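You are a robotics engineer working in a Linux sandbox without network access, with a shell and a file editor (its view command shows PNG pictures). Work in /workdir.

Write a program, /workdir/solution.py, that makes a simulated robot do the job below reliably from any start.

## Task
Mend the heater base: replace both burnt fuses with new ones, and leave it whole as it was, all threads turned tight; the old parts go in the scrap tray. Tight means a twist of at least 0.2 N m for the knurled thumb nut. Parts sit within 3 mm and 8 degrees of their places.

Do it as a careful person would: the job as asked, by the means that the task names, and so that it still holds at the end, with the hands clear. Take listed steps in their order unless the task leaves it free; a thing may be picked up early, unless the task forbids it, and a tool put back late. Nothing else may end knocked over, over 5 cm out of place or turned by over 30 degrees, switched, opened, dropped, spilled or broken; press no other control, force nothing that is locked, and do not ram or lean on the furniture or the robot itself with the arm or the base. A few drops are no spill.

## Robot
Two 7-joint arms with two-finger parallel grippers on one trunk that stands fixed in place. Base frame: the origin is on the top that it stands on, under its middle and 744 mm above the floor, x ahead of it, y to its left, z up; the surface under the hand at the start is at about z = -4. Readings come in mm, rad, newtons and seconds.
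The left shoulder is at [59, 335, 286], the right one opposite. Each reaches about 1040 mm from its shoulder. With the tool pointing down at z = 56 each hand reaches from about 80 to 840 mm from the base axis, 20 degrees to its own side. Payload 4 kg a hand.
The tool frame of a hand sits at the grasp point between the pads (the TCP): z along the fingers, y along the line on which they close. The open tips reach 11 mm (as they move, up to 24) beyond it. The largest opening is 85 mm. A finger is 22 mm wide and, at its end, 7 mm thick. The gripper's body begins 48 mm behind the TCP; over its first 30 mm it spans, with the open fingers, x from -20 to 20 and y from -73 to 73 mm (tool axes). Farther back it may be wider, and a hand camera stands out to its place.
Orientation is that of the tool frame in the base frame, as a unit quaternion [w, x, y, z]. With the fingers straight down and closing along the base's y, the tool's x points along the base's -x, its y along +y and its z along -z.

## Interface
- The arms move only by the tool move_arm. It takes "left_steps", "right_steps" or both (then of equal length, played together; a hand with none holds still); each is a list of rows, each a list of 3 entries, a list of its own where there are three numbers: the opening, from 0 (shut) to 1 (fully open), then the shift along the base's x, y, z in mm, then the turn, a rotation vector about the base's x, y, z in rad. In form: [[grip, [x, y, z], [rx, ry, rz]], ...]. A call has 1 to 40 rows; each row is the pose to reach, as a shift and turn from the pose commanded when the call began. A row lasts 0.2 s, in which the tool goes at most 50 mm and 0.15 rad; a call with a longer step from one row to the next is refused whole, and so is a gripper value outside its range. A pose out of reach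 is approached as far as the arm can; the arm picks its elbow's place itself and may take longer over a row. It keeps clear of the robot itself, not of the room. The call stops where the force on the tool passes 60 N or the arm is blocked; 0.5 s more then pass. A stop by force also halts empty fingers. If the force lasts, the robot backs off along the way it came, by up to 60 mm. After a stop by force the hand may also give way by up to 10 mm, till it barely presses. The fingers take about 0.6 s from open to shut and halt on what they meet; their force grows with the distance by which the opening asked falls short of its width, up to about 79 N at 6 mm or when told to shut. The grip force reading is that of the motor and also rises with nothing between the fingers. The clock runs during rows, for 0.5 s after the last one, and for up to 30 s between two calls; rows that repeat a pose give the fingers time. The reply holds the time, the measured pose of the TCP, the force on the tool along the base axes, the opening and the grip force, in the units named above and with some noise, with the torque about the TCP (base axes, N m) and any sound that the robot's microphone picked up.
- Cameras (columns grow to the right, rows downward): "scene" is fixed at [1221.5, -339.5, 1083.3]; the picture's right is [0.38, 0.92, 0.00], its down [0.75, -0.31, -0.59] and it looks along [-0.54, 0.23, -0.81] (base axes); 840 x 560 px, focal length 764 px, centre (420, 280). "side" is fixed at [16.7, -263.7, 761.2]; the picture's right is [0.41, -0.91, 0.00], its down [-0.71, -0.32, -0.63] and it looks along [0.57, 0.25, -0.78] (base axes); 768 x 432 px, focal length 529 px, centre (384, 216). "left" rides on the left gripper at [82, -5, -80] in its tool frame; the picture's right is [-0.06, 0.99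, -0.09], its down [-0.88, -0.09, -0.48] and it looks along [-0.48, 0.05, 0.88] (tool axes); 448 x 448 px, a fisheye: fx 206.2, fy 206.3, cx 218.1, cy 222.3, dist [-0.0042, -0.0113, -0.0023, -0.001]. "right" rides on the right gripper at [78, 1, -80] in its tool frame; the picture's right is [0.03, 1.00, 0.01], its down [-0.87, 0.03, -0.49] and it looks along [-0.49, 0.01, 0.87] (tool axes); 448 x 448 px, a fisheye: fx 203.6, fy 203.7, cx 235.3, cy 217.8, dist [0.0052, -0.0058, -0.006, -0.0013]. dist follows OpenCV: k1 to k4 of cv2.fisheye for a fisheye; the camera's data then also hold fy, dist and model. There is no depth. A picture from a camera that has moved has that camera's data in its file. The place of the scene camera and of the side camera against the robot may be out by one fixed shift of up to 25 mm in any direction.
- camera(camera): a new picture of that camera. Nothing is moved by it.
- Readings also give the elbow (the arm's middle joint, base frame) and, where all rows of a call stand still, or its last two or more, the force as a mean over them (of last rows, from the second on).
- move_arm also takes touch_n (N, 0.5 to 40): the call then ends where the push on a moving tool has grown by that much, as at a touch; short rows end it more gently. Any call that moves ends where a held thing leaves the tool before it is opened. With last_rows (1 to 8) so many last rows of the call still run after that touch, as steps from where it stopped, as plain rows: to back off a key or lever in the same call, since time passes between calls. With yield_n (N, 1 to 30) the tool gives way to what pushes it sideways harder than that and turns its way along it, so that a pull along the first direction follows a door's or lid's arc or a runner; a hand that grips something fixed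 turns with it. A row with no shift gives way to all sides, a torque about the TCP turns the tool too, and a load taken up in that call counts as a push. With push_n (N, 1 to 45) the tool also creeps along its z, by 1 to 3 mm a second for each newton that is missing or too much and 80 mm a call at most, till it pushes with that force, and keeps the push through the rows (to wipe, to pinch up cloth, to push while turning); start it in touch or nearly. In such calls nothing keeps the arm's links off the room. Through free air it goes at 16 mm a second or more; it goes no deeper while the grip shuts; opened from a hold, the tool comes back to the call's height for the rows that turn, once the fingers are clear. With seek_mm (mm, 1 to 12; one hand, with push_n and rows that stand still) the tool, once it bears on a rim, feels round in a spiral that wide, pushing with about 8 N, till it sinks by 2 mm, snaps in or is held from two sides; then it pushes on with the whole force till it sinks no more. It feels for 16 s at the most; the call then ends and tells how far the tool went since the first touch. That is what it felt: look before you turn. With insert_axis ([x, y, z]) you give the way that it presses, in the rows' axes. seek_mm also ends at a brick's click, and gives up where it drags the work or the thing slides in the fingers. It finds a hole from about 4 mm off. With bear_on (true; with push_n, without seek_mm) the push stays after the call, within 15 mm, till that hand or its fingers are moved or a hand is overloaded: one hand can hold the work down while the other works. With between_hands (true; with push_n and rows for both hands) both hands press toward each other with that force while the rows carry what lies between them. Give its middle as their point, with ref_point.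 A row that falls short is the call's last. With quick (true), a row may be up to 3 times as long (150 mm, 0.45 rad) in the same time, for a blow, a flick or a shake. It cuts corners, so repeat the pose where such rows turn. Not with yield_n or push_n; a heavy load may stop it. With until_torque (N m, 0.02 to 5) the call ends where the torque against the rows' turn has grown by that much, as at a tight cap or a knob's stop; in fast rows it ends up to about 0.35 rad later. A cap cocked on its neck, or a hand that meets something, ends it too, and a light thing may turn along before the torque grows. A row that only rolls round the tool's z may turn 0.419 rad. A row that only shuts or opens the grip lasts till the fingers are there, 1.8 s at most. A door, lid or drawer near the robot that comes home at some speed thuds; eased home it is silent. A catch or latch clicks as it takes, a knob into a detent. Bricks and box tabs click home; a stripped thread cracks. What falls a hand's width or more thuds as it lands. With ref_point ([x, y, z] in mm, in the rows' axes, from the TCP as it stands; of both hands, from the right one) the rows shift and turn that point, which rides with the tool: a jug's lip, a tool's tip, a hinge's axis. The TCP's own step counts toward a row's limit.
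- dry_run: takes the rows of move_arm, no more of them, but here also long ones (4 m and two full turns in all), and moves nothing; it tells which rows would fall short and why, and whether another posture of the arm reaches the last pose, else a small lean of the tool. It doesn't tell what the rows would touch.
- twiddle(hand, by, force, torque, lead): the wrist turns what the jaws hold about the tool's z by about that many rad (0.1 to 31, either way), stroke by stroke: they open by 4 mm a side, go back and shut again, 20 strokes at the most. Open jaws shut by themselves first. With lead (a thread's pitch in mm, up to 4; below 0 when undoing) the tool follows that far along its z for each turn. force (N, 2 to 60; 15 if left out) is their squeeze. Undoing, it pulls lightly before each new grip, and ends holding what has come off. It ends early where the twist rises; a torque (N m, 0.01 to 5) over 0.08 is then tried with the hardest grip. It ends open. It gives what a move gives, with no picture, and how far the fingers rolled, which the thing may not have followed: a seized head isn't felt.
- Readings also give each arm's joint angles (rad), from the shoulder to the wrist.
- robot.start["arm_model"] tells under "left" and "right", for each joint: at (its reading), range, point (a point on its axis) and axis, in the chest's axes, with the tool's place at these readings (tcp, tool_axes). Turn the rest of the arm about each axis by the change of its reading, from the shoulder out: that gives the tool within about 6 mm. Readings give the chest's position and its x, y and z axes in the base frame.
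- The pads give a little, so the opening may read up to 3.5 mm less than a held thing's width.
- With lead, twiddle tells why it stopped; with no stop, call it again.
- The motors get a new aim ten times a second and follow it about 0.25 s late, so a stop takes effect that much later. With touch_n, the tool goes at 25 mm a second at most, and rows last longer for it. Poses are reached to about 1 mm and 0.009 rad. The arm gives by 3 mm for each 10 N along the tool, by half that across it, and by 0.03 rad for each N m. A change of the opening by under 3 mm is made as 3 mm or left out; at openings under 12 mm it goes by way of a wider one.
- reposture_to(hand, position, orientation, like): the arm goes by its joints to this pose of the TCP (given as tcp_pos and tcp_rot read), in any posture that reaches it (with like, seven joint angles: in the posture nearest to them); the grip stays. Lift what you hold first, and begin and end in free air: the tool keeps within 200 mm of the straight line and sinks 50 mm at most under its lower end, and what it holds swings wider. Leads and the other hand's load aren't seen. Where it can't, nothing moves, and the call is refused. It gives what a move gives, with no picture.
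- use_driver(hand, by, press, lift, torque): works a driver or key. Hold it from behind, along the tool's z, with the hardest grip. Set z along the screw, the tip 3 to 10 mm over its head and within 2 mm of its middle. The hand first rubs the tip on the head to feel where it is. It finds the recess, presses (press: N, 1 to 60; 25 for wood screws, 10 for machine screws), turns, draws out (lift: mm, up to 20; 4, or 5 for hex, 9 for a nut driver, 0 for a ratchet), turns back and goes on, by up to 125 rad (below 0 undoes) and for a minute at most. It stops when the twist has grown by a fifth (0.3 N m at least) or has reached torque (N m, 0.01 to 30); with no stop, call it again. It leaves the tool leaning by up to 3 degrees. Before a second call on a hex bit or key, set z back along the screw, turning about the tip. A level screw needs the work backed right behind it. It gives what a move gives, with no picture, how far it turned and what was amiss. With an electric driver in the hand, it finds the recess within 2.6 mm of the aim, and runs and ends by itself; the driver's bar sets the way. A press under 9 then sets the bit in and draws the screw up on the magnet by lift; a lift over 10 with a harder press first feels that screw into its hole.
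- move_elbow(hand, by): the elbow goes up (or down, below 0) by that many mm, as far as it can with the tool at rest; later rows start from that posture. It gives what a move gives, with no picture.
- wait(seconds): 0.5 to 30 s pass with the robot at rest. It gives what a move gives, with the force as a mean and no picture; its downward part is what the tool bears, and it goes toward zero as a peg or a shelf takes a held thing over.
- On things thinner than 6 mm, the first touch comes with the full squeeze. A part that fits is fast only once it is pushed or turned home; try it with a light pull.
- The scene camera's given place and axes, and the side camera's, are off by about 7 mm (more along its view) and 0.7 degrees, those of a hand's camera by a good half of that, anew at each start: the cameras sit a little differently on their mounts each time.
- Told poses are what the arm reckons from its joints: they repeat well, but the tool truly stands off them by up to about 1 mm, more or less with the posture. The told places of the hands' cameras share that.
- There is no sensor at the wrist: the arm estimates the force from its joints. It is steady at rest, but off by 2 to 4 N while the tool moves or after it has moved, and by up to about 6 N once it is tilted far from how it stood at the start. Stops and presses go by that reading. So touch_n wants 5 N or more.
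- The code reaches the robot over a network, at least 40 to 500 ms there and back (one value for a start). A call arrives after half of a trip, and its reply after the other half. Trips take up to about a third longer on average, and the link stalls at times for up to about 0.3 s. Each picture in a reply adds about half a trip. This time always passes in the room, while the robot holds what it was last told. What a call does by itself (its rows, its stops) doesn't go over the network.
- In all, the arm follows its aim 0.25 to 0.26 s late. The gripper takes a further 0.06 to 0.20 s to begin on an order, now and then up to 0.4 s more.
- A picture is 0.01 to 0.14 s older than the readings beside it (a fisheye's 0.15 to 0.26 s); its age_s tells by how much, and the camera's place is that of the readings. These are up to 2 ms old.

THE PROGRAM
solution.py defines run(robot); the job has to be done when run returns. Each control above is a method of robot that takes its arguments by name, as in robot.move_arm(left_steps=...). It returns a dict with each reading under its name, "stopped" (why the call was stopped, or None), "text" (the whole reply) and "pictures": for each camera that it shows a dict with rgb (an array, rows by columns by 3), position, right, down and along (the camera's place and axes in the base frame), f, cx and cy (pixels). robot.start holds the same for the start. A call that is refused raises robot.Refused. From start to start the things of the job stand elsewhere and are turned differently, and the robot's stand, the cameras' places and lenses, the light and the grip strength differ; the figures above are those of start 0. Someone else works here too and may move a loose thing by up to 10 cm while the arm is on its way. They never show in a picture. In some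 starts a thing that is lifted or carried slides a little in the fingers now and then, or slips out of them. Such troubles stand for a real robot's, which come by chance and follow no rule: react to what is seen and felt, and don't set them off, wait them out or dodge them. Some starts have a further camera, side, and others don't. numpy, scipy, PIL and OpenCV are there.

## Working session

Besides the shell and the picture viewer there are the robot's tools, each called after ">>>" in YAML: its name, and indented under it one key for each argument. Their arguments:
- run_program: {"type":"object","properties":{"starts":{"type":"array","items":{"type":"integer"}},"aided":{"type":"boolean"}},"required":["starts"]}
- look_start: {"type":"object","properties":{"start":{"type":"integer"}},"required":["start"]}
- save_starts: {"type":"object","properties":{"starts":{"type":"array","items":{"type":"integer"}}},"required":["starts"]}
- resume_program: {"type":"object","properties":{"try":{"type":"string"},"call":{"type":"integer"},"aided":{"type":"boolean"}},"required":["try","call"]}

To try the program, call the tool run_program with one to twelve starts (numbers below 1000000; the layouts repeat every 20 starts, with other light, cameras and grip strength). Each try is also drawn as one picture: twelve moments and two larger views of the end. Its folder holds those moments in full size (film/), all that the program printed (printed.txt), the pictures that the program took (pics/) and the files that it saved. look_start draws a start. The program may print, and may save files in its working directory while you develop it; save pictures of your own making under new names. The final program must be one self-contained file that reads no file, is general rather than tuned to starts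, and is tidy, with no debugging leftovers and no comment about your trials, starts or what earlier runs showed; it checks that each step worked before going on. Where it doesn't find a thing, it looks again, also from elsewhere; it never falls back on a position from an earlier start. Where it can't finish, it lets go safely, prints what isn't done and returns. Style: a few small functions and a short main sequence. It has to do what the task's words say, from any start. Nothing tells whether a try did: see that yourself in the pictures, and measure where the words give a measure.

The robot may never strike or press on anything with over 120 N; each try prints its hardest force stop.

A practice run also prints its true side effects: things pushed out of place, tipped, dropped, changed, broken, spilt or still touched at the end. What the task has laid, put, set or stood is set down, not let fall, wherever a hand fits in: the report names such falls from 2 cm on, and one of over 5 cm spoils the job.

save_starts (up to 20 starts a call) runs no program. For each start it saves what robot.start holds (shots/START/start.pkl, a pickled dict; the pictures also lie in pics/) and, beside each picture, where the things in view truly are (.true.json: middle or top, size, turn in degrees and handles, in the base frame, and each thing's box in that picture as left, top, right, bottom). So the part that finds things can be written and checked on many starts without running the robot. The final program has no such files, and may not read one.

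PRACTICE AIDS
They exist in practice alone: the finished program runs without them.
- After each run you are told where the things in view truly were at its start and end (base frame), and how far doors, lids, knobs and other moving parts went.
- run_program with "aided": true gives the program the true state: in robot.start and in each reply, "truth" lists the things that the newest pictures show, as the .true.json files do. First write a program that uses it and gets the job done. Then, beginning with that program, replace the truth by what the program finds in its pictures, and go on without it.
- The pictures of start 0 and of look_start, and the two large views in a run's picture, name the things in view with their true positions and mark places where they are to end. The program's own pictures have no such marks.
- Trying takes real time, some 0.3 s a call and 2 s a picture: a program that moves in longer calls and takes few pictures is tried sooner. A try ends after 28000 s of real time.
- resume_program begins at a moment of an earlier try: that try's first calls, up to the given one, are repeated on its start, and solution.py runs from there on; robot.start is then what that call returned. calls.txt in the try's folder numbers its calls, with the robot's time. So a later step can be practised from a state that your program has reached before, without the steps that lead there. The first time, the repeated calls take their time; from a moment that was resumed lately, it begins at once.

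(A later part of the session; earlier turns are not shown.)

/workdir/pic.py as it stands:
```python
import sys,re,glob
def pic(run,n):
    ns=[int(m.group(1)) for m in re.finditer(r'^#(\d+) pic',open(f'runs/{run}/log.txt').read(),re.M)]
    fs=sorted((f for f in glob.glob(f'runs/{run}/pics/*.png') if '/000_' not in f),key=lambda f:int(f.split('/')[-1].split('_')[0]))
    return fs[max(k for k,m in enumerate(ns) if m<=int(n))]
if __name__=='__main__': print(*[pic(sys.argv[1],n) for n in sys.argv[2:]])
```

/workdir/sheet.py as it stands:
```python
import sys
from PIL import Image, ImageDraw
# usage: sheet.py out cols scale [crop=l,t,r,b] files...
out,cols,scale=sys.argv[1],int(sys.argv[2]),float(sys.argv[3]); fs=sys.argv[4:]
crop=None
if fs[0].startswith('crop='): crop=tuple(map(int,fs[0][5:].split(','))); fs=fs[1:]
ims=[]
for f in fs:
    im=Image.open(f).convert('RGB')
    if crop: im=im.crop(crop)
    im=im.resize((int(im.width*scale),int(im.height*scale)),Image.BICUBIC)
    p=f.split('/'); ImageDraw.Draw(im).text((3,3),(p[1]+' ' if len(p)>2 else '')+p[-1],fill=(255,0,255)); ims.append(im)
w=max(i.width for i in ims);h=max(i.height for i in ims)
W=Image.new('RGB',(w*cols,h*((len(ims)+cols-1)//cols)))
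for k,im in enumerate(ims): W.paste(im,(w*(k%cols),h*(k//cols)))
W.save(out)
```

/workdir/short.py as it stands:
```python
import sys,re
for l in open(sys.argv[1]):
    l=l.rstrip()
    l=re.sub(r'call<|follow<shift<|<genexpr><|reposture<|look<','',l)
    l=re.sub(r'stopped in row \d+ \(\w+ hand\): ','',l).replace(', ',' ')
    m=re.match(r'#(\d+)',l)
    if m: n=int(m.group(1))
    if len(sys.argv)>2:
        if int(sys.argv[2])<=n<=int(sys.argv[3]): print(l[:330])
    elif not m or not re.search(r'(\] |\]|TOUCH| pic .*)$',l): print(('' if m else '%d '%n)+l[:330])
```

>>> run_program:
  starts: [44,47,49,51,53,56,57,58]
  aided: true

```text
start 44: the program ran to its end; ended at 757 s after 312 calls; force stops 0; side effects: none; picture: runs/019_start44/film.png
truly, at the start (base frame, mm): clamp bar middle [290.0, 80.0, 38.0], turned -139.0 degrees; new fuse middle [526.0, 295.0, 2.0], turned 7.0 degrees; new fuse middle [494.0, 106.0, 2.0], turned -4.0 degrees; knurled thumb nut middle [290.0, 80.0, 51.0], turned 46.0 degrees; burnt fuse middle [275.0, 98.0, 33.0], turned -139.0 degrees; scrap tray top [146.0, -54.0, -2.0], turned -132.0 degrees; leaflet middle [517.0, -80.0, 135.0], turned -141.0 degrees; coffee maker heater base middle [315.0, 102.0, 32.0], turned -139.0 degrees; scrap tray middle [146.0, -54.0, 9.0], turned -132.0 degrees
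truly, at the end (base frame, mm): clamp bar middle [361.0, 139.0, 17.0], turned -41.0 degrees; new fuse middle [526.0, 295.0, 2.0], turned 7.0 degrees; new fuse middle [494.0, 106.0, 2.0], turned -4.0 degrees; knurled thumb nut middle [184.0, 205.0, 1.0], turned -108.0 degrees; burnt fuse middle [275.0, 98.0, 33.0], turned -139.0 degrees; burnt fuse middle [305.0, 63.0, 33.0], turned -139.0 degrees; scrap tray top [146.0, -54.0, -2.0], turned -132.0 degrees; coffee maker heater base middle [315.0, 102.0, 32.0], turned -139.0 degrees; leaflet middle [517.0, -80.0, 135.0], turned -141.0 degrees; scrap tray middle [146.0, -54.0, 9.0], turned -132.0 degrees
#157 clamp bar: it slipped out of the fingers
#171 clamp bar: the fingers missed it
#186 clamp bar: the fingers missed it
#200 clamp bar: the fingers missed it
#214 clamp bar: the fingers missed it
#228 clamp bar: the fingers missed it
#242 clamp bar: the fingers missed it
#256 clamp bar: the fingers missed it
#270 clamp bar: the fingers missed it
#284 clamp bar: the fingers missed it
#298 clamp bar: the fingers missed it
#312 clamp bar: the fingers missed it
#312 stopped, as the clamp bar could not be moved; not done: set_aside clamp bar, scrap burnt fuse, scrap burnt fuse, insert new fuse, insert new fuse, insert clamp bar, screw_on thumb nut

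start 47: the program ran to its end; ended at 1430 s after 871 calls; force stops 0; side effects: none; picture: runs/019_start47/film.png
truly, at the start (base frame, mm): clamp bar middle [417.0, 41.0, 42.0], turned -167.0 degrees; new fuse middle [604.0, 158.0, 4.0], turned 100.0 degrees; new fuse middle [452.0, -70.0, 4.0], turned -173.0 degrees; knurled thumb nut middle [417.0, 41.0, 58.0], turned 122.0 degrees; burnt fuse middle [412.0, 65.0, 36.0], turned -167.0 degrees; scrap tray top [173.0, -61.0, -1.0], turned -163.0 degrees; leaflet middle [460.0, -217.0, 134.0], turned -164.0 degrees; coffee maker heater base middle [452.0, 49.0, 36.0], turned -167.0 degrees; scrap tray middle [173.0, -61.0, 10.0], turned -163.0 degrees
truly, at the end (base frame, mm): clamp bar middle [591.0, 228.0, 1.0], turned -100.0 degrees; new fuse middle [604.0, 158.0, 4.0], turned 100.0 degrees; new fuse middle [452.0, -70.0, 4.0], turned -173.0 degrees; knurled thumb nut middle [352.0, 180.0, 3.0], turned -132.0 degrees; burnt fuse middle [493.0, 62.0, 20.0], turned -120.0 degrees; burnt fuse middle [423.0, 18.0, 36.0], turned -167.0 degrees; scrap tray top [173.0, -61.0, -1.0], turned -163.0 degrees; coffee maker heater base middle [452.0, 49.0, 36.0], turned -167.0 degrees; leaflet middle [460.0, -217.0, 134.0], turned -164.0 degrees; scrap tray middle [173.0, -61.0, 10.0], turned -163.0 degrees
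#139 thumb nut: it slipped out of the fingers
#187 clamp bar: it slipped out of the fingers
#202 clamp bar: the fingers missed it
#217 clamp bar: the fingers missed it
#229 clamp bar: the arm fell short of a pose
#230 clamp bar: the arm fell short of a pose
#231 clamp bar: the arm fell short of a pose
#244 clamp bar: the arm fell short of a pose
#245 clamp bar: the arm fell short of a pose
#246 clamp bar: the arm fell short of a pose
#465 clamp bar: it does not come to lie well
#665 clamp bar: it does not come to lie well
#871 clamp bar: it does not come to lie well
#871 stopped, as the clamp bar could not be moved; not done: set_aside clamp bar, scrap burnt fuse, scrap burnt fuse, insert new fuse, insert new fuse, insert clamp bar, screw_on thumb nut

start 49: the program ran to its end; ended at 677 s after 316 calls; force stops 0; side effects: none; picture: runs/019_start49/film.png
truly, at the start (base frame, mm): clamp bar middle [349.0, -6.0, 35.0], turned -93.0 degrees; new fuse middle [589.0, 225.0, -1.0], turned -90.0 degrees; new fuse middle [435.0, 168.0, -1.0], turned -117.0 degrees; knurled thumb nut middle [349.0, -6.0, 48.0], turned -93.0 degrees; burnt fuse middle [326.0, -5.0, 30.0], turned -93.0 degrees; scrap tray top [237.0, -252.0, -6.0], turned -129.0 degrees; leaflet middle [645.0, -24.0, 115.0], turned -87.0 degrees; coffee maker heater base middle [351.0, 28.0, 29.0], turned -93.0 degrees; scrap tray middle [237.0, -252.0, 4.0], turned -129.0 degrees
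truly, at the end (base frame, mm): clamp bar middle [352.0, -157.0, -4.0], turned -32.0 degrees; new fuse middle [589.0, 225.0, -1.0], turned -90.0 degrees; new fuse middle [435.0, 168.0, -1.0], turned -117.0 degrees; knurled thumb nut middle [208.0, -12.0, -3.0], turned 86.0 degrees; burnt fuse middle [293.0, -251.0, 6.0], turned -116.0 degrees; burnt fuse middle [372.0, -7.0, 30.0], turned -92.0 degrees; scrap tray top [246.0, -263.0, -6.0], turned -131.0 degrees; scrap tray middle [246.0, -263.0, 4.0], turned -131.0 degrees; coffee maker heater base middle [351.0, 27.0, 29.0], turned -93.0 degrees; leaflet middle [645.0, -24.0, 115.0], turned -87.0 degrees
#160 clamp bar: it slipped out of the fingers
#166 clamp bar: it is back in its seat
#198 burnt fuse: it slipped out of the fingers
#216 burnt fuse: the fingers missed it
#226 burnt fuse: the fingers missed it
#236 burnt fuse: the fingers missed it
#246 burnt fuse: the fingers missed it
#256 burnt fuse: the fingers missed it
#266 burnt fuse: the fingers missed it
#276 burnt fuse: the fingers missed it
#286 burnt fuse: the fingers missed it
#296 burnt fuse: the fingers missed it
#306 burnt fuse: the fingers missed it
#316 burnt fuse: the fingers missed it
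#316 stopped, as the burnt fuse could not be moved; not done: scrap burnt fuse, scrap burnt fuse, insert new fuse, insert new fuse, insert clamp bar, screw_on thumb nut

start 51: the program ran to its end; ended at 1163 s after 611 calls; force stops 0; side effects: none; picture: runs/019_start51/film.png
truly, at the start (base frame, mm): clamp bar middle [232.0, 56.0, 49.0], turned -122.0 degrees; new fuse middle [393.0, 223.0, 9.0], turned -70.0 degrees; new fuse middle [387.0, 61.0, 9.0], turned -74.0 degrees; knurled thumb nut middle [232.0, 56.0, 65.0], turned -164.0 degrees; burnt fuse middle [210.0, 70.0, 43.0], turned -122.0 degrees; scrap tray top [95.0, -122.0, 4.0], turned -157.0 degrees; leaflet middle [495.0, -42.0, 140.0], turned -123.0 degrees; coffee maker heater base middle [251.0, 88.0, 42.0], turned -122.0 degrees; scrap tray middle [95.0, -122.0, 15.0], turned -157.0 degrees
truly, at the end (base frame, mm): 
#139 thumb nut: it slipped out of the fingers
#205 burnt fuse: it slipped out of the fingers
#291 new fuse: it slipped out of the fingers
#357 new fuse: there is no place to set it down
#360 new fuse: it slipped out of the fingers
#397 new fuse: there is no place to set it down
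#418 new fuse: there is no place to set it down
#439 new fuse: there is no place to set it down
#460 new fuse: there is no place to set it down
#481 new fuse: there is no place to set it down
#502 new fuse: there is no place to set it down
#540 new fuse: there is no place to set it down
#561 new fuse: there is no place to set it down
#582 new fuse: there is no place to set it down
#603 new fuse: there is no place to set it down
#603 stopped, as the new fuse could not be moved; not done: insert new fuse, insert clamp bar, screw_on thumb nut

start 53: the program ran to its end; ended at 2104 s after 932 calls; force stops 0; side effects: none; picture: runs/019_start53/film.png
truly, at the start (base frame, mm): clamp bar middle [266.0, 39.0, 42.0], turned -142.0 degrees; new fuse middle [486.0, 102.0, 6.0], turned 34.0 degrees; new fuse middle [570.0, 144.0, 6.0], turned 148.0 degrees; knurled thumb nut middle [266.0, 39.0, 56.0], turned 24.0 degrees; burnt fuse middle [252.0, 57.0, 37.0], turned -142.0 degrees; burnt fuse middle [280.0, 21.0, 37.0], turned -142.0 degrees; scrap tray top [100.0, -110.0, 1.0], turned -140.0 degrees; leaflet middle [506.0, -82.0, 122.0], turned -146.0 degrees; coffee maker heater base middle [292.0, 60.0, 36.0], turned -142.0 degrees; scrap tray middle [100.0, -110.0, 13.0], turned -140.0 degrees
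truly, at the end (base frame, mm): clamp bar middle [331.0, 92.0, 49.0], turned -61.0 degrees; new fuse middle [251.0, 57.0, 37.0], turned -142.0 degrees; new fuse middle [279.0, 20.0, 37.0], turned 39.0 degrees; knurled thumb nut middle [424.0, 179.0, 4.0], turned 38.0 degrees; burnt fuse middle [88.0, -95.0, 10.0], turned 6.0 degrees; burnt fuse middle [124.0, -132.0, 10.0], turned -180.0 degrees; scrap tray top [100.0, -110.0, 1.0], turned -140.0 degrees; coffee maker heater base middle [292.0, 59.0, 36.0], turned -142.0 degrees; leaflet middle [506.0, -82.0, 122.0], turned -146.0 degrees; scrap tray middle [100.0, -110.0, 13.0], turned -140.0 degrees
#140 thumb nut: it slipped out of the fingers
#215 thumb nut: reposture_to was refused: it found no way there; nothing moved
#237 thumb nut: reposture_to was refused: it found no way there; nothing moved
#259 thumb nut: reposture_to was refused: it found no way there; nothing moved
#310 thumb nut: reposture_to was refused: it found no way there; nothing moved
#482 burnt fuse: it slipped out of the fingers
#575 new fuse: it slipped out of the fingers
#750 new fuse: it does not come to lie well
#880 clamp bar: it slipped out of the fingers
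#895 clamp bar: the arm finds no clear way
#898 clamp bar: the arm finds no clear way
#900 clamp bar: the arm finds no clear way
#902 clamp bar: the arm finds no clear way
#911 clamp bar: the arm finds no clear way
#914 clamp bar: the arm finds no clear way
#916 clamp bar: the arm finds no clear way
#918 clamp bar: the arm finds no clear way
#927 clamp bar: the arm finds no clear way
#930 clamp bar: the arm finds no clear way
#932 clamp bar: the arm finds no clear way
#932 stopped, as the clamp bar could not be moved; not done: insert clamp bar, screw_on thumb nut

start 56: the program ran to its end; ended at 723 s after 292 calls; force stops 0; side effects: cm nut was dropped, not set down; picture: runs/019_start56/film.png
truly, at the start (base frame, mm): clamp bar middle [432.0, 38.0, 41.0], turned -173.0 degrees; new fuse middle [790.0, 50.0, 4.0], turned -1.0 degrees; new fuse middle [723.0, 23.0, 4.0], turned 153.0 degrees; knurled thumb nut middle [432.0, 38.0, 54.0], turned -173.0 degrees; burnt fuse middle [429.0, 62.0, 35.0], turned -173.0 degrees; scrap tray top [198.0, -81.0, -1.0], turned 171.0 degrees; leaflet middle [512.0, -220.0, 136.0], turned -171.0 degrees; coffee maker heater base middle [466.0, 43.0, 34.0], turned -173.0 degrees; scrap tray middle [198.0, -81.0, 10.0], turned 171.0 degrees
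truly, at the end (base frame, mm): clamp bar middle [432.0, 39.0, 41.0], turned -173.0 degrees; new fuse middle [790.0, 50.0, 4.0], turned -1.0 degrees; new fuse middle [723.0, 23.0, 4.0], turned 153.0 degrees; knurled thumb nut middle [424.0, 106.0, 23.0], turned 7.0 degrees; burnt fuse middle [430.0, 62.0, 35.0], turned -173.0 degrees; scrap tray top [198.0, -81.0, -1.0], turned 171.0 degrees; coffee maker heater base middle [466.0, 43.0, 34.0], turned -173.0 degrees; leaflet middle [512.0, -220.0, 136.0], turned -171.0 degrees; scrap tray middle [198.0, -81.0, 10.0], turned 171.0 degrees
#138 thumb nut: it slipped out of the fingers
#152 thumb nut: the fingers missed it
#166 thumb nut: the fingers missed it
#180 thumb nut: the fingers missed it
#194 thumb nut: the fingers missed it
#208 thumb nut: the fingers missed it
#222 thumb nut: the fingers missed it
#236 thumb nut: the fingers missed it
#250 thumb nut: the fingers missed it
#264 thumb nut: the fingers missed it
#278 thumb nut: the fingers missed it
#292 thumb nut: the fingers missed it
#292 stopped, as the thumb nut could not be moved; not done: set_aside thumb nut, set_aside clamp bar, scrap burnt fuse, scrap burnt fuse, insert new fuse, insert new fuse, insert clamp bar, screw_on thumb nut

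start 57: the program ran to its end; ended at 422 s after 181 calls; force stops 0; side effects: cm nut is still touched; picture: runs/019_start57/film.png
truly, at the start (base frame, mm): clamp bar middle [263.0, 127.0, 40.0], turned -91.0 degrees; new fuse middle [287.0, 349.0, 3.0], turned -13.0 degrees; new fuse middle [139.0, 173.0, 3.0], turned -82.0 degrees; knurled thumb nut middle [263.0, 127.0, 54.0], turned 154.0 degrees; burnt fuse middle [239.0, 127.0, 34.0], turned -91.0 degrees; burnt fuse middle [286.0, 127.0, 34.0], turned -91.0 degrees; scrap tray top [161.0, -109.0, -2.0], turned -87.0 degrees; leaflet middle [475.0, -9.0, 132.0], turned -91.0 degrees; coffee maker heater base middle [263.0, 161.0, 33.0], turned -91.0 degrees; scrap tray middle [161.0, -109.0, 9.0], turned -87.0 degrees
truly, at the end (base frame, mm): clamp bar middle [263.0, 126.0, 40.0], turned -91.0 degrees; new fuse middle [287.0, 349.0, 3.0], turned -13.0 degrees; new fuse middle [139.0, 173.0, 3.0], turned -82.0 degrees; knurled thumb nut middle [271.0, 17.0, 56.0], turned -30.0 degrees; burnt fuse middle [239.0, 126.0, 34.0], turned -91.0 degrees; burnt fuse middle [286.0, 126.0, 34.0], turned -91.0 degrees; scrap tray top [161.0, -109.0, -2.0], turned -87.0 degrees; coffee maker heater base middle [263.0, 161.0, 33.0], turned -91.0 degrees; scrap tray middle [161.0, -109.0, 9.0], turned -87.0 degrees; leaflet middle [475.0, -9.0, 132.0], turned -91.0 degrees
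#136 thumb nut: it slipped out of the fingers
#159 thumb nut: the arm finds no clear way
#161 thumb nut: the arm finds no clear way
#163 thumb nut: the arm finds no clear way
#165 thumb nut: the arm finds no clear way
#167 thumb nut: the arm finds no clear way
#169 thumb nut: the arm finds no clear way
#171 thumb nut: the arm finds no clear way
#173 thumb nut: the arm finds no clear way
#175 thumb nut: the arm finds no clear way
#177 thumb nut: the arm finds no clear way
#179 thumb nut: the arm finds no clear way
#179 stopped, as the thumb nut could not be moved; not done: set_aside thumb nut, set_aside clamp bar, scrap burnt fuse, scrap burnt fuse, insert new fuse, insert new fuse, insert clamp bar, screw_on thumb nut

start 58: the program ran to its end; ended at 930 s after 397 calls; force stops 0; side effects: cm burnt1 was dropped, not set down; picture: runs/019_start58/film.png
truly, at the start (base frame, mm): clamp bar middle [350.0, -70.0, 45.0], turned -102.0 degrees; new fuse middle [253.0, 200.0, 6.0], turned -42.0 degrees; new fuse middle [367.0, 171.0, 6.0], turned 163.0 degrees; knurled thumb nut middle [350.0, -70.0, 58.0], turned -102.0 degrees; burnt fuse middle [326.0, -65.0, 38.0], turned -102.0 degrees; scrap tray top [332.0, -236.0, 0.0], turned -91.0 degrees; scrap tray middle [332.0, -236.0, 11.0], turned -91.0 degrees; leaflet middle [615.0, -97.0, 134.0], turned -107.0 degrees; coffee maker heater base middle [357.0, -35.0, 38.0], turned -102.0 degrees
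truly, at the end (base frame, mm): clamp bar middle [185.0, -109.0, 2.0], turned -130.0 degrees; new fuse middle [253.0, 200.0, 6.0], turned -42.0 degrees; new fuse middle [367.0, 171.0, 6.0], turned 163.0 degrees; knurled thumb nut middle [208.0, -12.0, 4.0], turned 54.0 degrees; burnt fuse middle [349.0, -206.0, 9.0], turned -98.0 degrees; burnt fuse middle [373.0, -76.0, 38.0], turned -102.0 degrees; scrap tray top [332.0, -236.0, 0.0], turned -91.0 degrees; coffee maker heater base middle [357.0, -35.0, 38.0], turned -102.0 degrees; scrap tray middle [332.0, -236.0, 11.0], turned -91.0 degrees; leaflet middle [615.0, -97.0, 134.0], turned -107.0 degrees
#140 thumb nut: it slipped out of the fingers
#188 clamp bar: it slipped out of the fingers
#236 burnt fuse: it slipped out of the fingers
#251 burnt fuse: the fingers missed it
#267 burnt fuse: the fingers missed it
#281 burnt fuse: the fingers missed it
#295 burnt fuse: the fingers missed it
#309 burnt fuse: the fingers missed it
#324 burnt fuse: the fingers missed it
#338 burnt fuse: the fingers missed it
#352 burnt fuse: the fingers missed it
#368 burnt fuse: the fingers missed it
#382 burnt fuse: the fingers missed it
#397 burnt fuse: the fingers missed it
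#397 stopped, as the burnt fuse could not be moved; not done: scrap burnt fuse, scrap burnt fuse, insert new fuse, insert new fuse, insert clamp bar, screw_on thumb nut
```

```bash
cd /workdir
for s in 44 56 49 58; do echo == $s; python short.py runs/019_start$s/log.txt | grep -E "DROP|rummage [a-z]|rearrange|close|feel" | cut -c1-170 | head -9; done; python sheet.py tmp/a.png 4 1.0 $(for s in 44 56 49 58; do python pic.py 019_start$s $(grep " pic [lr]" runs/019_start$s/log.txt | tail -2 | grep -o "^#[0-9]*" | tr -d '#'); done)
```

```text
== 44
156 DROP clamp bar [296.17 169.28 100.85]
163 rummage clamp bar <[341.39 119.86  13.01] 141.1 0.947> [-68.93   3.6   20.18] ERR [-1.61 -1.14] 0 tilt 175
163 rearrange False right [341.35 119.88  50.03] yaw -129 pitch 0.00 width 30
177 rummage clamp bar <[342.1  119.97  13.13] 141.1 0.947> [-69.59   4.    20.31] ERR [-0.9  -2.03] 0 tilt 175
177 rearrange False right [343.4  120.92  31.6 ] yaw -54 pitch 0.00 width 74
192 rummage clamp bar <[355.45 130.92  13.1 ] 140.7 0.947> [-87.81   4.36  20.28] ERR [-0.55 -1.08] -0 tilt 177
192 rearrange False right [355.26 131.41  49.17] yaw -159 pitch 0.00 width 40
206 rummage clamp bar <[356.47 131.54  12.8 ] 140.4 0.947> [-89.06   4.55  19.96] ERR [-0.53 -1.46] -1 tilt 177
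206 rearrange False right [357.47 131.37  48.99] yaw -100 pitch 0.00 width 42
== 56
137 DROP thumb nut [427.46 113.4  130.  ]
144 rummage thumb nut <[421.01 106.29  19.6 ] -89.3 0.963> [  0.97 -71.32  26.17] ERR [-1.99  0.29] 84 tilt 90
144 rearrange False left [421.65 106.95  59.05] yaw 136 pitch 0.00 width 22
158 rummage thumb nut <[421.38 106.49  20.34] -91.6 0.963> [  0.55 -71.47  26.95] ERR [-1.62  0.49] 81 tilt 90
158 rearrange False left [420.97 106.61  59.07] yaw -107 pitch 0.00 width 21
172 rummage thumb nut <[422.31 106.29  19.08] -98.2 0.963> [ -0.37 -71.13  25.64] ERR [-1.69  1.29] 75 tilt 90
172 rearrange False left [422.5  104.74  59.11] yaw 7 pitch 0.00 width 18
186 rummage thumb nut <[422.22 106.86  20.53] -94.2 0.963> [ -0.37 -71.74  27.14] ERR [-1.78  0.86] 79 tilt 90
186 rearrange False left [422.14 106.96  59.08] yaw -139 pitch 0.00 width 21
== 49
159 DROP clamp bar [349.66  -6.4  130.  ]
166 rummage clamp bar <[349.54  -7.24  27.62] -91.5 0.955> [ 0.63 -0.3  39.08] ERR [ 0.54 -1.24] 0 tilt 0
197 DROP burnt fuse [ 273.71 -241.36   85.09]
208 close burnt fuse <[ 291.87 -248.4    -9.7 ] 159.3 0.955> 0.47 ERR [-1.13  2.6 ] -90 tilt 90 patch ERR [-1.5   0.61] -79 tilt 90
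208 rearrange False left [ 291.8  -248.49   39.36] yaw 144 pitch 0.00 width 22
218 close burnt fuse <[ 293.43 -254.97   -9.7 ] 246.8 0.955> 0.43 ERR [-0.57 -2.97] -0 tilt 90 patch ERR [-4.48 -1.75] -81 tilt 90
218 rearrange False left [ 293.9  -255.04   39.41] yaw 82 pitch 0.00 width 18
228 close burnt fuse <[ 288.76 -249.31   -9.7 ] 249.1 0.955> 0.45 ERR [0.76 1.69] 0 tilt 90 patch ERR [-2.33  3.33] 86 tilt 90
228 rearrange False left [ 288.75 -249.23   39.4 ] yaw -171 pitch 0.00 width 20
== 58
139 DROP thumb nut [207.92 -11.96  75.3 ]
149 close thumb nut <[207.85 -10.82  -3.5 ] -109.9 1.019> 1.0 ERR [-0.15  0.18] 16 tilt 0 patch ERR [0.31 1.21] 16 tilt 0
154 feel thumb nut 0.1
187 DROP clamp bar [ 184.16 -108.14   77.72]
197 close clamp bar <[ 185.   -109.84   -3.5 ] -130.2 1.019> 1.0 ERR [0.   0.16] -0 tilt 0 patch ERR [1.17 0.13] 0 tilt 0
202 feel clamp bar 0.1
235 DROP burnt fuse [ 353.49 -227.27  130.01]
243 rummage burnt fuse <[357.25   7.74   5.62] 161.0 1.019> [-75.71  -7.46   8.95] ERR [-16.75  81.74] 83 tilt 0
243 rearrange False left [357.05   7.17  37.64] yaw 161 pitch 0.00 width 42
```

View /workdir/tmp/a.png

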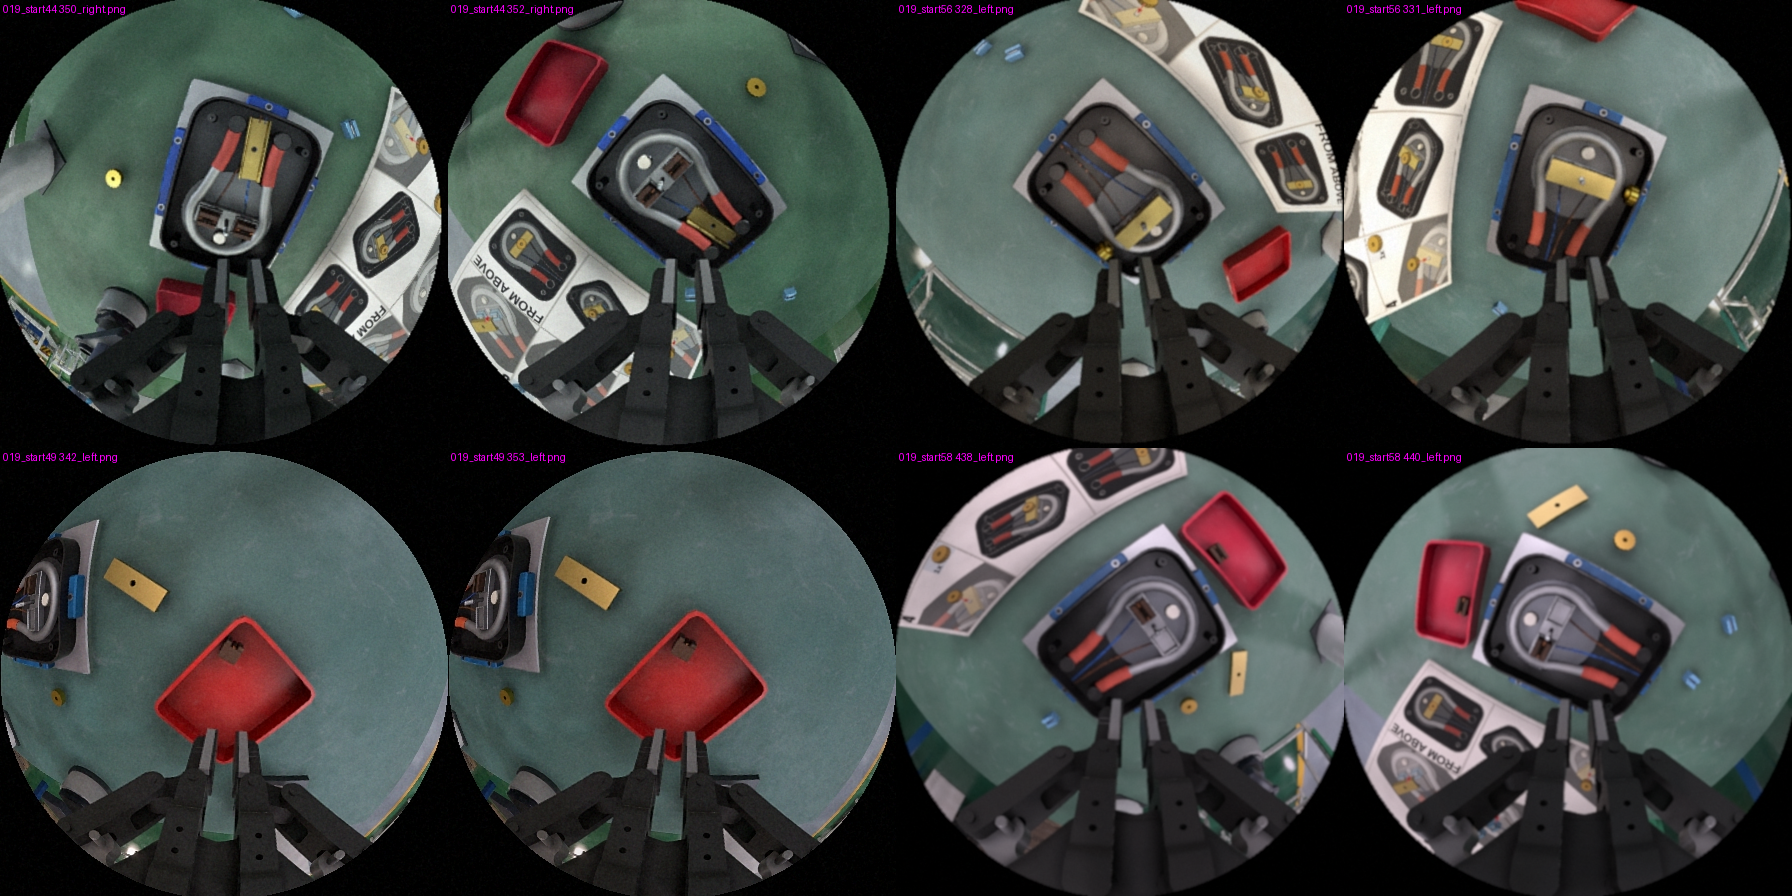

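```bash
cd /workdir; for s in 44 47 49 51 53 56 57 58; do echo -n "$s: "; grep -E "^rummage [0-9]" runs/019_start$s/log.txt | awk '{printf "%.2f ", $2}'; echo; done; python short.py runs/019_start44/log.txt 179 185 | cut -c1-150; for s in 47 57; do echo == $s; python short.py runs/019_start$s/log.txt | grep -E "DROP|rummage [a-z]|rearrange|close|feel|>>>" | sed 's/patch ERR.*//' | cut -c1-150 | head -24; done; python short.py runs/019_start47/log.txt 222 231 | cut -c1-200
```

```text
44: 1.00 1.00 1.00 1.00 1.00 1.00 1.00 1.00 1.00 1.00 1.00 
47: 0.04 0.89 0.90 0.90 0.96 0.96 
49: 1.00 0.28 
51: 0.02 0.69 0.20 0.18 
53: 0.04 0.29 0.96 0.19 
56: 0.96 0.95 0.95 0.93 0.96 0.92 0.94 0.93 0.98 0.94 0.95 
57: 0.03 
58: 0.02 0.02 0.38 0.36 0.38 0.40 0.40 0.39 0.39 0.37 0.40 0.39 0.40 
#179 r follow<grip<grasp t433 [343.3 120.7 86.5] F [-0.1 1.0 0.4] Mz 0.01 w 85.1 0.0 q3,7 [-0.033 1.173]
#180 r <genexpr> t435 [344.0 121.4 55.4] F [-0.1 0.5 0.9] Mz -0.06 w 85.1 0.0 q3,7 [-0.031 1.161]
#181 r <genexpr> t436 [342.9 120.8 44.5] F [0.1 1.5 0.4] Mz -0.02 w 85.1 0.1 q3,7 [-0.037 1.166]
#182 r <genexpr> t438 [343.9 121.5 40.0] F [-0.4 -0.1 2.4] Mz -0.22 w 85.7 0.5 q3,7 [-0.04 1.164] TOUCH
#183 r grasp t439 [342.6 120.3 44.8] F [0.8 0.4 -0.9] Mz -0.22 w 85.1 0.1 q3,7 [-0.042 1.164]
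#184 r follow<grip<grasp t441 [343.0 121.0 47.5] F [-0.3 -0.2 5.5] Mz -0.12 w 0.0 48.1 q3,7 [-0.045 1.168]
#185 r follow<grip<release t443 [342.5 121.3 48.2] F [-0.4 -0.6 3.5] Mz -0.24 w 10.8 0.4 q3,7 [-0.047 1.168]
== 47
138 DROP thumb nut [382.86 156.45 130.03]
139 >>> thumb nut: it slipped out of the fingers
150 close thumb nut <[322.01 277.58  -5.1 ] 139.2 1.001> 1.0 ERR [0.01 1.58] -89 tilt 0 
155 feel thumb nut 0.5
186 DROP clamp bar [416.63  41.16 130.  ]
187 >>> clamp bar: it slipped out of the fingers
193 rummage clamp bar <[386.26  43.45  24.33] -166.7 1.001> [29.21 -8.74 29.4 ] ERR [-0.74 -2.55] -1 tilt 180
193 rearrange False left [373.36  56.91  50.5 ] yaw 163 pitch 0.00 width 51
202 >>> clamp bar: the fingers missed it
208 rummage clamp bar <[387.43  38.77  25.06] -161.7 1.001> [29.13 -3.91 30.13] ERR [-0.57  0.77] 0 tilt 177
208 rearrange False left [387.35  38.74  70.78] yaw 108 pitch 0.00 width 30
217 >>> clamp bar: the fingers missed it
223 rummage clamp bar <[388.    38.11  25.31] -162.1 1.001> [28.72 -3.15 30.38] ERR [-1.    0.11] -0 tilt 177
223 rearrange False left [378.33  28.12  46.16] yaw -147 pitch 0.00 width 72
229 >>> clamp bar: the arm fell short of a pose
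230 >>> clamp bar: the arm fell short of a pose
231 >>> clamp bar: the arm fell short of a pose
238 rummage clamp bar <[386.05  58.27  25.13] -173.9 1.001> [ 26.06 -23.2   30.2 ] ERR [-1.95  1.27] -1 tilt 177
238 rearrange False left [379.22  37.6   57.06] yaw 36 pitch 0.00 width 47
244 >>> clamp bar: the arm fell short of a pose
245 >>> clamp bar: the arm fell short of a pose
246 >>> clamp bar: the arm fell short of a pose
252 rummage clamp bar <[385.6   67.87  26.46] -169.7 1.001> [ 24.33 -32.65  31.53] ERR [-1.4   1.87] 0 tilt 177
252 rearrange False left [381.73  85.25  60.35] yaw 130 pitch 0.00 width 36
== 57
135 DROP thumb nut [273.59  37.35 130.25]
136 >>> thumb nut: it slipped out of the fingers
144 close thumb nut <[271.4  18.1  -5.8] 92.1 0.967> 1.0 ERR [2.4 1.1] -58 tilt 180 
149 feel thumb nut -4.7
150 rearrange False right [271.43  18.1   20.12] yaw -88 pitch 0.00 width 28
159 >>> thumb nut: the arm finds no clear way
161 >>> thumb nut: the arm finds no clear way
163 >>> thumb nut: the arm finds no clear way
165 >>> thumb nut: the arm finds no clear way
167 >>> thumb nut: the arm finds no clear way
169 >>> thumb nut: the arm finds no clear way
171 >>> thumb nut: the arm finds no clear way
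173 >>> thumb nut: the arm finds no clear way
175 >>> thumb nut: the arm finds no clear way
177 >>> thumb nut: the arm finds no clear way
179 >>> thumb nut: the arm finds no clear way
179 >>> stopped as the thumb nut could not be moved; not done: set_aside thumb nut set_aside clamp bar scrap burnt fuse scrap burnt fuse insert new fu
#222 l travel<approach t489 [450.7 49.3 195.3] F [-0.7 -1.5 -1.2] Mz -0.17 w 10.8 0.1 q3,7 [0.017 -1.981]
#223 pic left look_round<rummage<findings
rummage 0.89578754
rummage clamp bar <[388.    38.11  25.31] -162.1 1.001> [28.72 -3.15 30.38] ERR [-1.    0.11] -0 tilt 177
rearrange False left [378.33  28.12  46.16] yaw -147 pitch 0.00 width 72
#224 l travel<approach t493 [377.9 27.9 100.7] F [0.1 -1.1 0.2] Mz -0.12 w 10.8 0.0 q3,7 [0.0 -1.332]
#225 l follow<grip<grasp t494 [378.0 27.9 100.9] F [0.2 -1.2 0.2] Mz -0.12 w 84.0 0.0 q3,7 [0.0 -1.332]
#226 l <genexpr> t496 [378.3 28.0 69.5] F [0.1 -0.4 -0.6] Mz -0.13 w 84.0 0.0 q3,7 [0.002 -1.33]
#227 l <genexpr> t497 [378.5 28.7 60.6] F [-0.9 -0.3 -0.3] Mz -0.15 w 84.0 0.0 q3,7 [-0.002 -1.325]
#228 l <genexpr> t499 [377.8 27.5 46.0] F [-0.1 0.0 -0.3] Mz -0.12 w 84.0 0.1 q3,7 [0.005 -1.33]
#229 l follow<grip<grasp t501 [372.8 23.0 54.8] F [-13.6 -4.7 19.2] Mz 0.92 w 25.9 54.6 q3,7 [0.002 -1.349]
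>>> clamp bar: the arm fell short of a pose
#230 l follow<grip<release t504 [364.3 23.8 58.7] F [2.1 0.2 2.4] Mz -0.32 w 37.5 0.0 q3,7 [0.014 -1.389] left hand out of reach approached as far as the arm can: row 1 (row 1: the arm can't take that
>>> clamp bar: the arm fell short of a pose
#231 l follow<rise<free_hands t506 [378.1 27.8 101.0] F [0.0 -0.5 -0.5] Mz -0.21 w 37.5 0.1 q3,7 [0.019 -1.365]
>>> clamp bar: the arm fell short of a pose
```

```bash
cd /workdir; for s in 53; do echo == $s; python short.py runs/019_start$s/log.txt | grep -E "DROP|rummage [a-z]|rearrange|close|feel|>>>|groove" | sed 's/patch ERR.*//; s/ 0.9[0-9]*>/>/' | cut -c1-110 | head -88; done
```

```text
== 53
139 DROP thumb nut [408.35 181.82  82.07]
140 >>> thumb nut: it slipped out of the fingers
150 close thumb nut <[402.51 192.74  -3.  ] -105.3> 1.0 ERR [ 0.51 -0.26] -1 tilt 180 
155 feel thumb nut -4.4
156 rearrange True right [393.87 200.66  22.5 ] yaw 135 pitch 0.90 width 28
187 close thumb nut <[451.52 174.94  -3.  ] 237.5> 0.4 ERR [-2.48  2.94] 14 tilt 90 
187 rearrange False left [451.4  174.54  23.17] yaw 86 pitch 0.00 width 21
204 close thumb nut <[445.   177.17  -3.  ] -88.7> 0.38 ERR [-3.   -3.83] -55 tilt 90 
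204 rearrange True left [451.92 191.2   22.5 ] yaw 58 pitch 0.90 width 28
215 >>> thumb nut: reposture_to was refused: it found no way there; nothing moved
226 close thumb nut <[447.68 176.6   -3.  ] -30.5> 0.53 ERR [-1.32 -3.4 ] 2 tilt 90 
226 rearrange True left [454.75 191.35  22.5 ] yaw 57 pitch 0.90 width 28
237 >>> thumb nut: reposture_to was refused: it found no way there; nothing moved
248 close thumb nut <[447.38 175.09  -3.  ] -63.7> 0.49 ERR [-1.62 -2.91] -31 tilt 90 
248 rearrange True left [454.91 189.07  22.5 ] yaw 57 pitch 0.90 width 28
259 >>> thumb nut: reposture_to was refused: it found no way there; nothing moved
270 close thumb nut <[446.33 176.43  -3.  ] -82.8> 0.49 ERR [-0.67 -2.57] -50 tilt 90 
270 rearrange True left [452.18 191.46  22.47] yaw 65 pitch 0.90 width 29
292 close thumb nut <[491.1  167.87  -3.  ] -75.3> 1.0 ERR [ 1.1  -0.13] -85 tilt 180 
297 feel thumb nut -4.6
298 rearrange True left [499.74 175.78  22.5 ] yaw 45 pitch 0.90 width 28
310 >>> thumb nut: reposture_to was refused: it found no way there; nothing moved
319 close thumb nut <[469.19 204.59  -3.  ] -170.2> 0.98 ERR [ 1.19 -0.41] 55 tilt 180 
324 feel thumb nut -4.7
325 rearrange True left [473.1  215.6   22.48] yaw 70 pitch 0.90 width 28
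343 close thumb nut <[466.41 182.54  -3.  ] 35.3> 0.47 ERR [ 3.41 -2.46] -4 tilt 90 
343 rearrange False left [461.53 185.19  23.18] yaw -146 pitch 0.00 width 20
360 close thumb nut <[472.17 175.2   -3.  ] -109.1> 0.4 ERR [-0.83 -3.8 ] -84 tilt 90 
360 rearrange True left [475.74 190.55  22.48] yaw 69 pitch 0.90 width 28
378 close thumb nut <[477.42 216.2   -3.  ] -128.7> 1.0 ERR [-0.58  0.2 ] -71 tilt 180 
383 feel thumb nut -4.7
384 rearrange True left [475.47 204.63  22.52] yaw -99 pitch 0.90 width 27
406 close thumb nut <[477.09 232.44  -3.  ] -97.8> 0.4 ERR [ 0.09 -3.56] 87 tilt 90 
406 rearrange True left [474.64 224.66  22.49] yaw -92 pitch 0.90 width 28
428 close thumb nut <[472.39 242.06  -3.  ] 0.0> 1.0 ERR [-0.61  0.06] -41 tilt 0 
433 feel thumb nut 0.3
481 DROP burnt fuse [187.07 -26.26 102.51]
482 >>> burnt fuse: it slipped out of the fingers
493 close burnt fuse <[124.11 -21.19  -3.  ] -57.3> 0.87 ERR [ 0.11 -0.19] 2 tilt 90 
493 rearrange False left [129.2  -18.16  24.89] yaw -147 pitch -0.20 width 20
515 close burnt fuse <[519.59 203.92  -3.  ] -116.8> 0.89 ERR [-0.41 -0.08] 1 tilt 90 
563 close new fuse <[484.43 104.65  -3.  ] -145.5> 0.79 ERR [-1.57  2.65] 1 tilt 0 
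563 groove 0.0
574 DROP new fuse [292.78  56.97 110.41]
575 >>> new fuse: it slipped out of the fingers
581 rummage new fuse <[251.51 108.14  13.3 ] -99.1> [-34.4  -65.82  17.12] ERR [-1.49  0.14] 49 tilt 90
581 rearrange False left [254.34 103.18  53.43] yaw 126 pitch 0.00 width 27
599 close new fuse <[491.72 105.53  -3.  ] 127.3> 0.55 ERR [-5.28 -3.47] 1 tilt 90 
599 groove 0.51
599 rearrange False left [491.74 105.47  23.13] yaw -158 pitch 0.00 width 22
616 close new fuse <[487.26 113.11  -3.  ] -67.0> 0.57 ERR [-5.74 -2.89] -89 tilt 90 
616 groove 0.99
616 rearrange False left [487.3  113.01  23.16] yaw -157 pitch 0.00 width 21
633 close new fuse <[494.78 113.92  -3.  ] 113.6> 0.6 ERR [ 1.78 -0.08] 1 tilt 90 
633 groove 0.63
633 rearrange False left [494.71 114.09  23.12] yaw -156 pitch 0.00 width 23
650 close new fuse <[498.56 106.6   -3.  ] -62.1> 0.53 ERR [ 1.56 -0.4 ] -85 tilt 90 
650 groove 1.0
650 rearrange False left [498.67 106.38  23.14] yaw -152 pitch 0.00 width 22
667 close new fuse <[497.66 108.23  -3.  ] 122.3> 0.55 ERR [1.66 0.23] 4 tilt 90 
667 groove 1.0
667 rearrange False left [497.8  108.1   23.13] yaw -133 pitch 0.00 width 23
684 close new fuse <[491.59 102.77  -3.  ] -70.2> 0.49 ERR [-5.41 -3.23] -87 tilt 90 
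684 groove 1.0
684 rearrange False left [491.6  102.7   23.13] yaw -175 pitch 0.00 width 23
701 close new fuse <[487.07 107.98  -3.  ] -52.1> 0.6 ERR [-5.93 -4.02] 3 tilt 90 
701 groove 0.98
701 rearrange False left [487.21 107.79  23.13] yaw -142 pitch 0.00 width 23
718 close new fuse <[492.65 113.7   -3.  ] -51.0> 0.42 ERR [0.65 0.7 ] -89 tilt 90 
718 groove 1.0
718 rearrange False left [492.91 113.38  23.14] yaw -141 pitch 0.00 width 22
735 close new fuse <[498.37 107.61  -3.  ] 311.7> 0.53 ERR [1.37 0.61] 3 tilt 90 
735 groove 1.0
735 rearrange False left [498.83 107.1   23.12] yaw -138 pitch 0.00 width 23
750 >>> new fuse: it does not come to lie well
752 close new fuse <[520.83 152.08  -3.  ] 223.1> 0.45 ERR [-0.17 -2.92] 1 tilt 90 
752 groove 0.74
752 rearrange True left [529.5  160.2   22.64] yaw 43 pitch 0.90 width 21
774 close new fuse <[513.66 193.14  -3.  ] 165.8> 0.74 ERR [-3.34  1.14] -0 tilt 90 
774 groove 1.0
774 rearrange False left [513.29 193.13  23.11] yaw 91 pitch 0.00 width 23
791 close new fuse <[494.3 108.8  -3. ] -117.3> 0.81 ERR [-2.7  1.8] 2 tilt 90 
791 groove 1.0
791 rearrange True left [500.15 118.91  22.47] yaw 63 pitch 0.90 width 29
813 close new fuse <[490.69 124.79  -3.  ] -117.5> 0.74 ERR [-1.31  1.79] -1 tilt 0 
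813 groove 0.0
836 feel new fuse 0.3
842 close new fuse <[567.66 146.13  -3.  ] 149.3> 0.72 ERR [-2.34  2.13] 1 tilt 0 
```

```bash
cd /workdir; python short.py runs/019_start47/log.txt | grep -E "DROP|rummage [a-z]|rearrange|close|feel|>>>" | sed 's/patch ERR.*//' | cut -c1-120 | sed -n 25,36p; python short.py runs/019_start53/log.txt 886 902 | cut -c1-170; grep -h "^close.*tilt 90" runs/019_*/log.txt | sed 's/<.*>//' | awk 'NR%3==0' | cut -c1-110 | head -20
```

```text
272 close clamp bar <[493.8  236.22  -5.1 ] -142.3 1.001> 0.49 ERR [-1.2   2.22] -0 tilt 180 
272 rearrange False left [494.19 234.47  20.81] yaw 130 pitch 0.00 width 29
289 close clamp bar <[471.79 228.72  -5.1 ] 39.8 1.001> 0.56  patch
294 feel clamp bar -6.1
295 rearrange False left [471.82 228.75  20.85] yaw 130 pitch 0.00 width 28
312 close clamp bar <[471.81 227.18  -5.1 ] -139.2 1.001> 0.49 ERR [-1.19  0.18] 1 tilt 180 
312 rearrange False left [472.01 227.56  20.83] yaw 131 pitch 0.00 width 28
329 close clamp bar <[472.18 229.06  -5.1 ] -138.2 1.001> 0.66 ERR [-0.82  1.06] 1 tilt 180 
334 feel clamp bar -6.3
335 rearrange False left [472.44 229.29  20.85] yaw 132 pitch 0.00 width 28
352 close clamp bar <[473.16 226.57  -5.1 ] -138.5 1.001> 0.6 ERR [-0.84  0.57] -1 tilt 180 
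357 feel clamp bar -6.1
#886 pic left look_round<rummage<findings
rummage 0.1899173
#887 l travel<approach t2029 [313.4 112.6 117.0] F [0.2 1.2 0.3] Mz -0.08 w 19.6 0.1 q3,7 [-0.016 1.377]
#888 pic left close_findings<locate
#889 pic scene fixed_views<looks<findings
#890 pic side fixed_views<looks<findings
#891 l travel<approach t2035 [412.8 240.2 116.9] F [-1.0 -0.8 1.2] Mz -0.24 w 19.6 0.1 q3,7 [-0.012 0.798]
#892 pic left close_findings<locate
#893 l travel<approach t2039 [345.5 124.4 208.4] F [-0.8 0.0 1.0] Mz -0.3 w 19.6 0.1 q3,7 [-0.023 0.4]
#894 l travel<approach t2041 [230.0 65.1 300.0] F [-0.4 0.0 0.2] Mz -0.26 w 19.6 0.0 q3,7 [-0.173 -0.002]
#895 pic left looks<findings
>>> clamp bar: the arm finds no clear way
#896 l travel<approach t2045 [261.0 76.4 201.3] F [-1.2 -0.8 0.1] Mz -0.12 w 19.2 0.1 q3,7 [-0.143 0.119]
#897 l travel<approach t2047 [273.4 112.8 116.9] F [0.0 -0.3 1.0] Mz -0.11 w 19.6 0.1 q3,7 [-0.052 0.229]
#898 pic left close_findings<locate
>>> clamp bar: the arm finds no clear way
#899 l travel<approach t2050 [273.4 112.6 116.9] F [-0.2 -0.1 1.1] Mz -0.11 w 19.6 0.1 q3,7 [-0.052 0.229]
#900 pic left close_findings<locate
>>> clamp bar: the arm finds no clear way
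#901 l travel<approach t2053 [273.4 112.5 116.9] F [-0.1 -0.1 1.2] Mz -0.11 w 19.6 0.0 q3,7 [-0.052 0.229]
#902 pic left close_findings<locate
>>> clamp bar: the arm finds no clear way
close burnt fuse  0.45 ERR [0.76 1.69] 0 tilt 90 patch ERR [-2.33  3.33] 86 tilt 90
close burnt fuse  0.45 ERR [-5.62  1.39] 2 tilt 90 patch ERR [-3.72  0.83] 49 tilt 90
close burnt fuse  0.47 ERR [-0.7 -1.5] 2 tilt 90 patch ERR [-4.25  0.81] 77 tilt 90
close thumb nut  0.4 ERR [-2.48  2.94] 14 tilt 90 patch ERR [-2.01  2.49] -78 tilt 90
close thumb nut  0.49 ERR [-1.62 -2.91] -31 tilt 90 patch ERR [-0.68  1.4 ] -90 tilt 90
close thumb nut  0.4 ERR [-0.83 -3.8 ] -84 tilt 90 patch ERR [-2.04  0.87] -86 tilt 90
close burnt fuse  0.89 ERR [-0.41 -0.08] 1 tilt 90 patch ERR [-0.94  0.06] 5 tilt 90
close new fuse  0.6 ERR [ 1.78 -0.08] 1 tilt 90 patch ERR [-1.13 -2.13] 22 tilt 90
close new fuse  0.49 ERR [-5.41 -3.23] -87 tilt 90 patch ERR [-1.72 -0.8 ] -82 tilt 90
close new fuse  0.53 ERR [1.37 0.61] 3 tilt 90 patch ERR [-1.27 -1.27] 35 tilt 90
close new fuse  0.81 ERR [-2.7  1.8] 2 tilt 90 patch ERR [-1.55  1.51] 2 tilt 90
```

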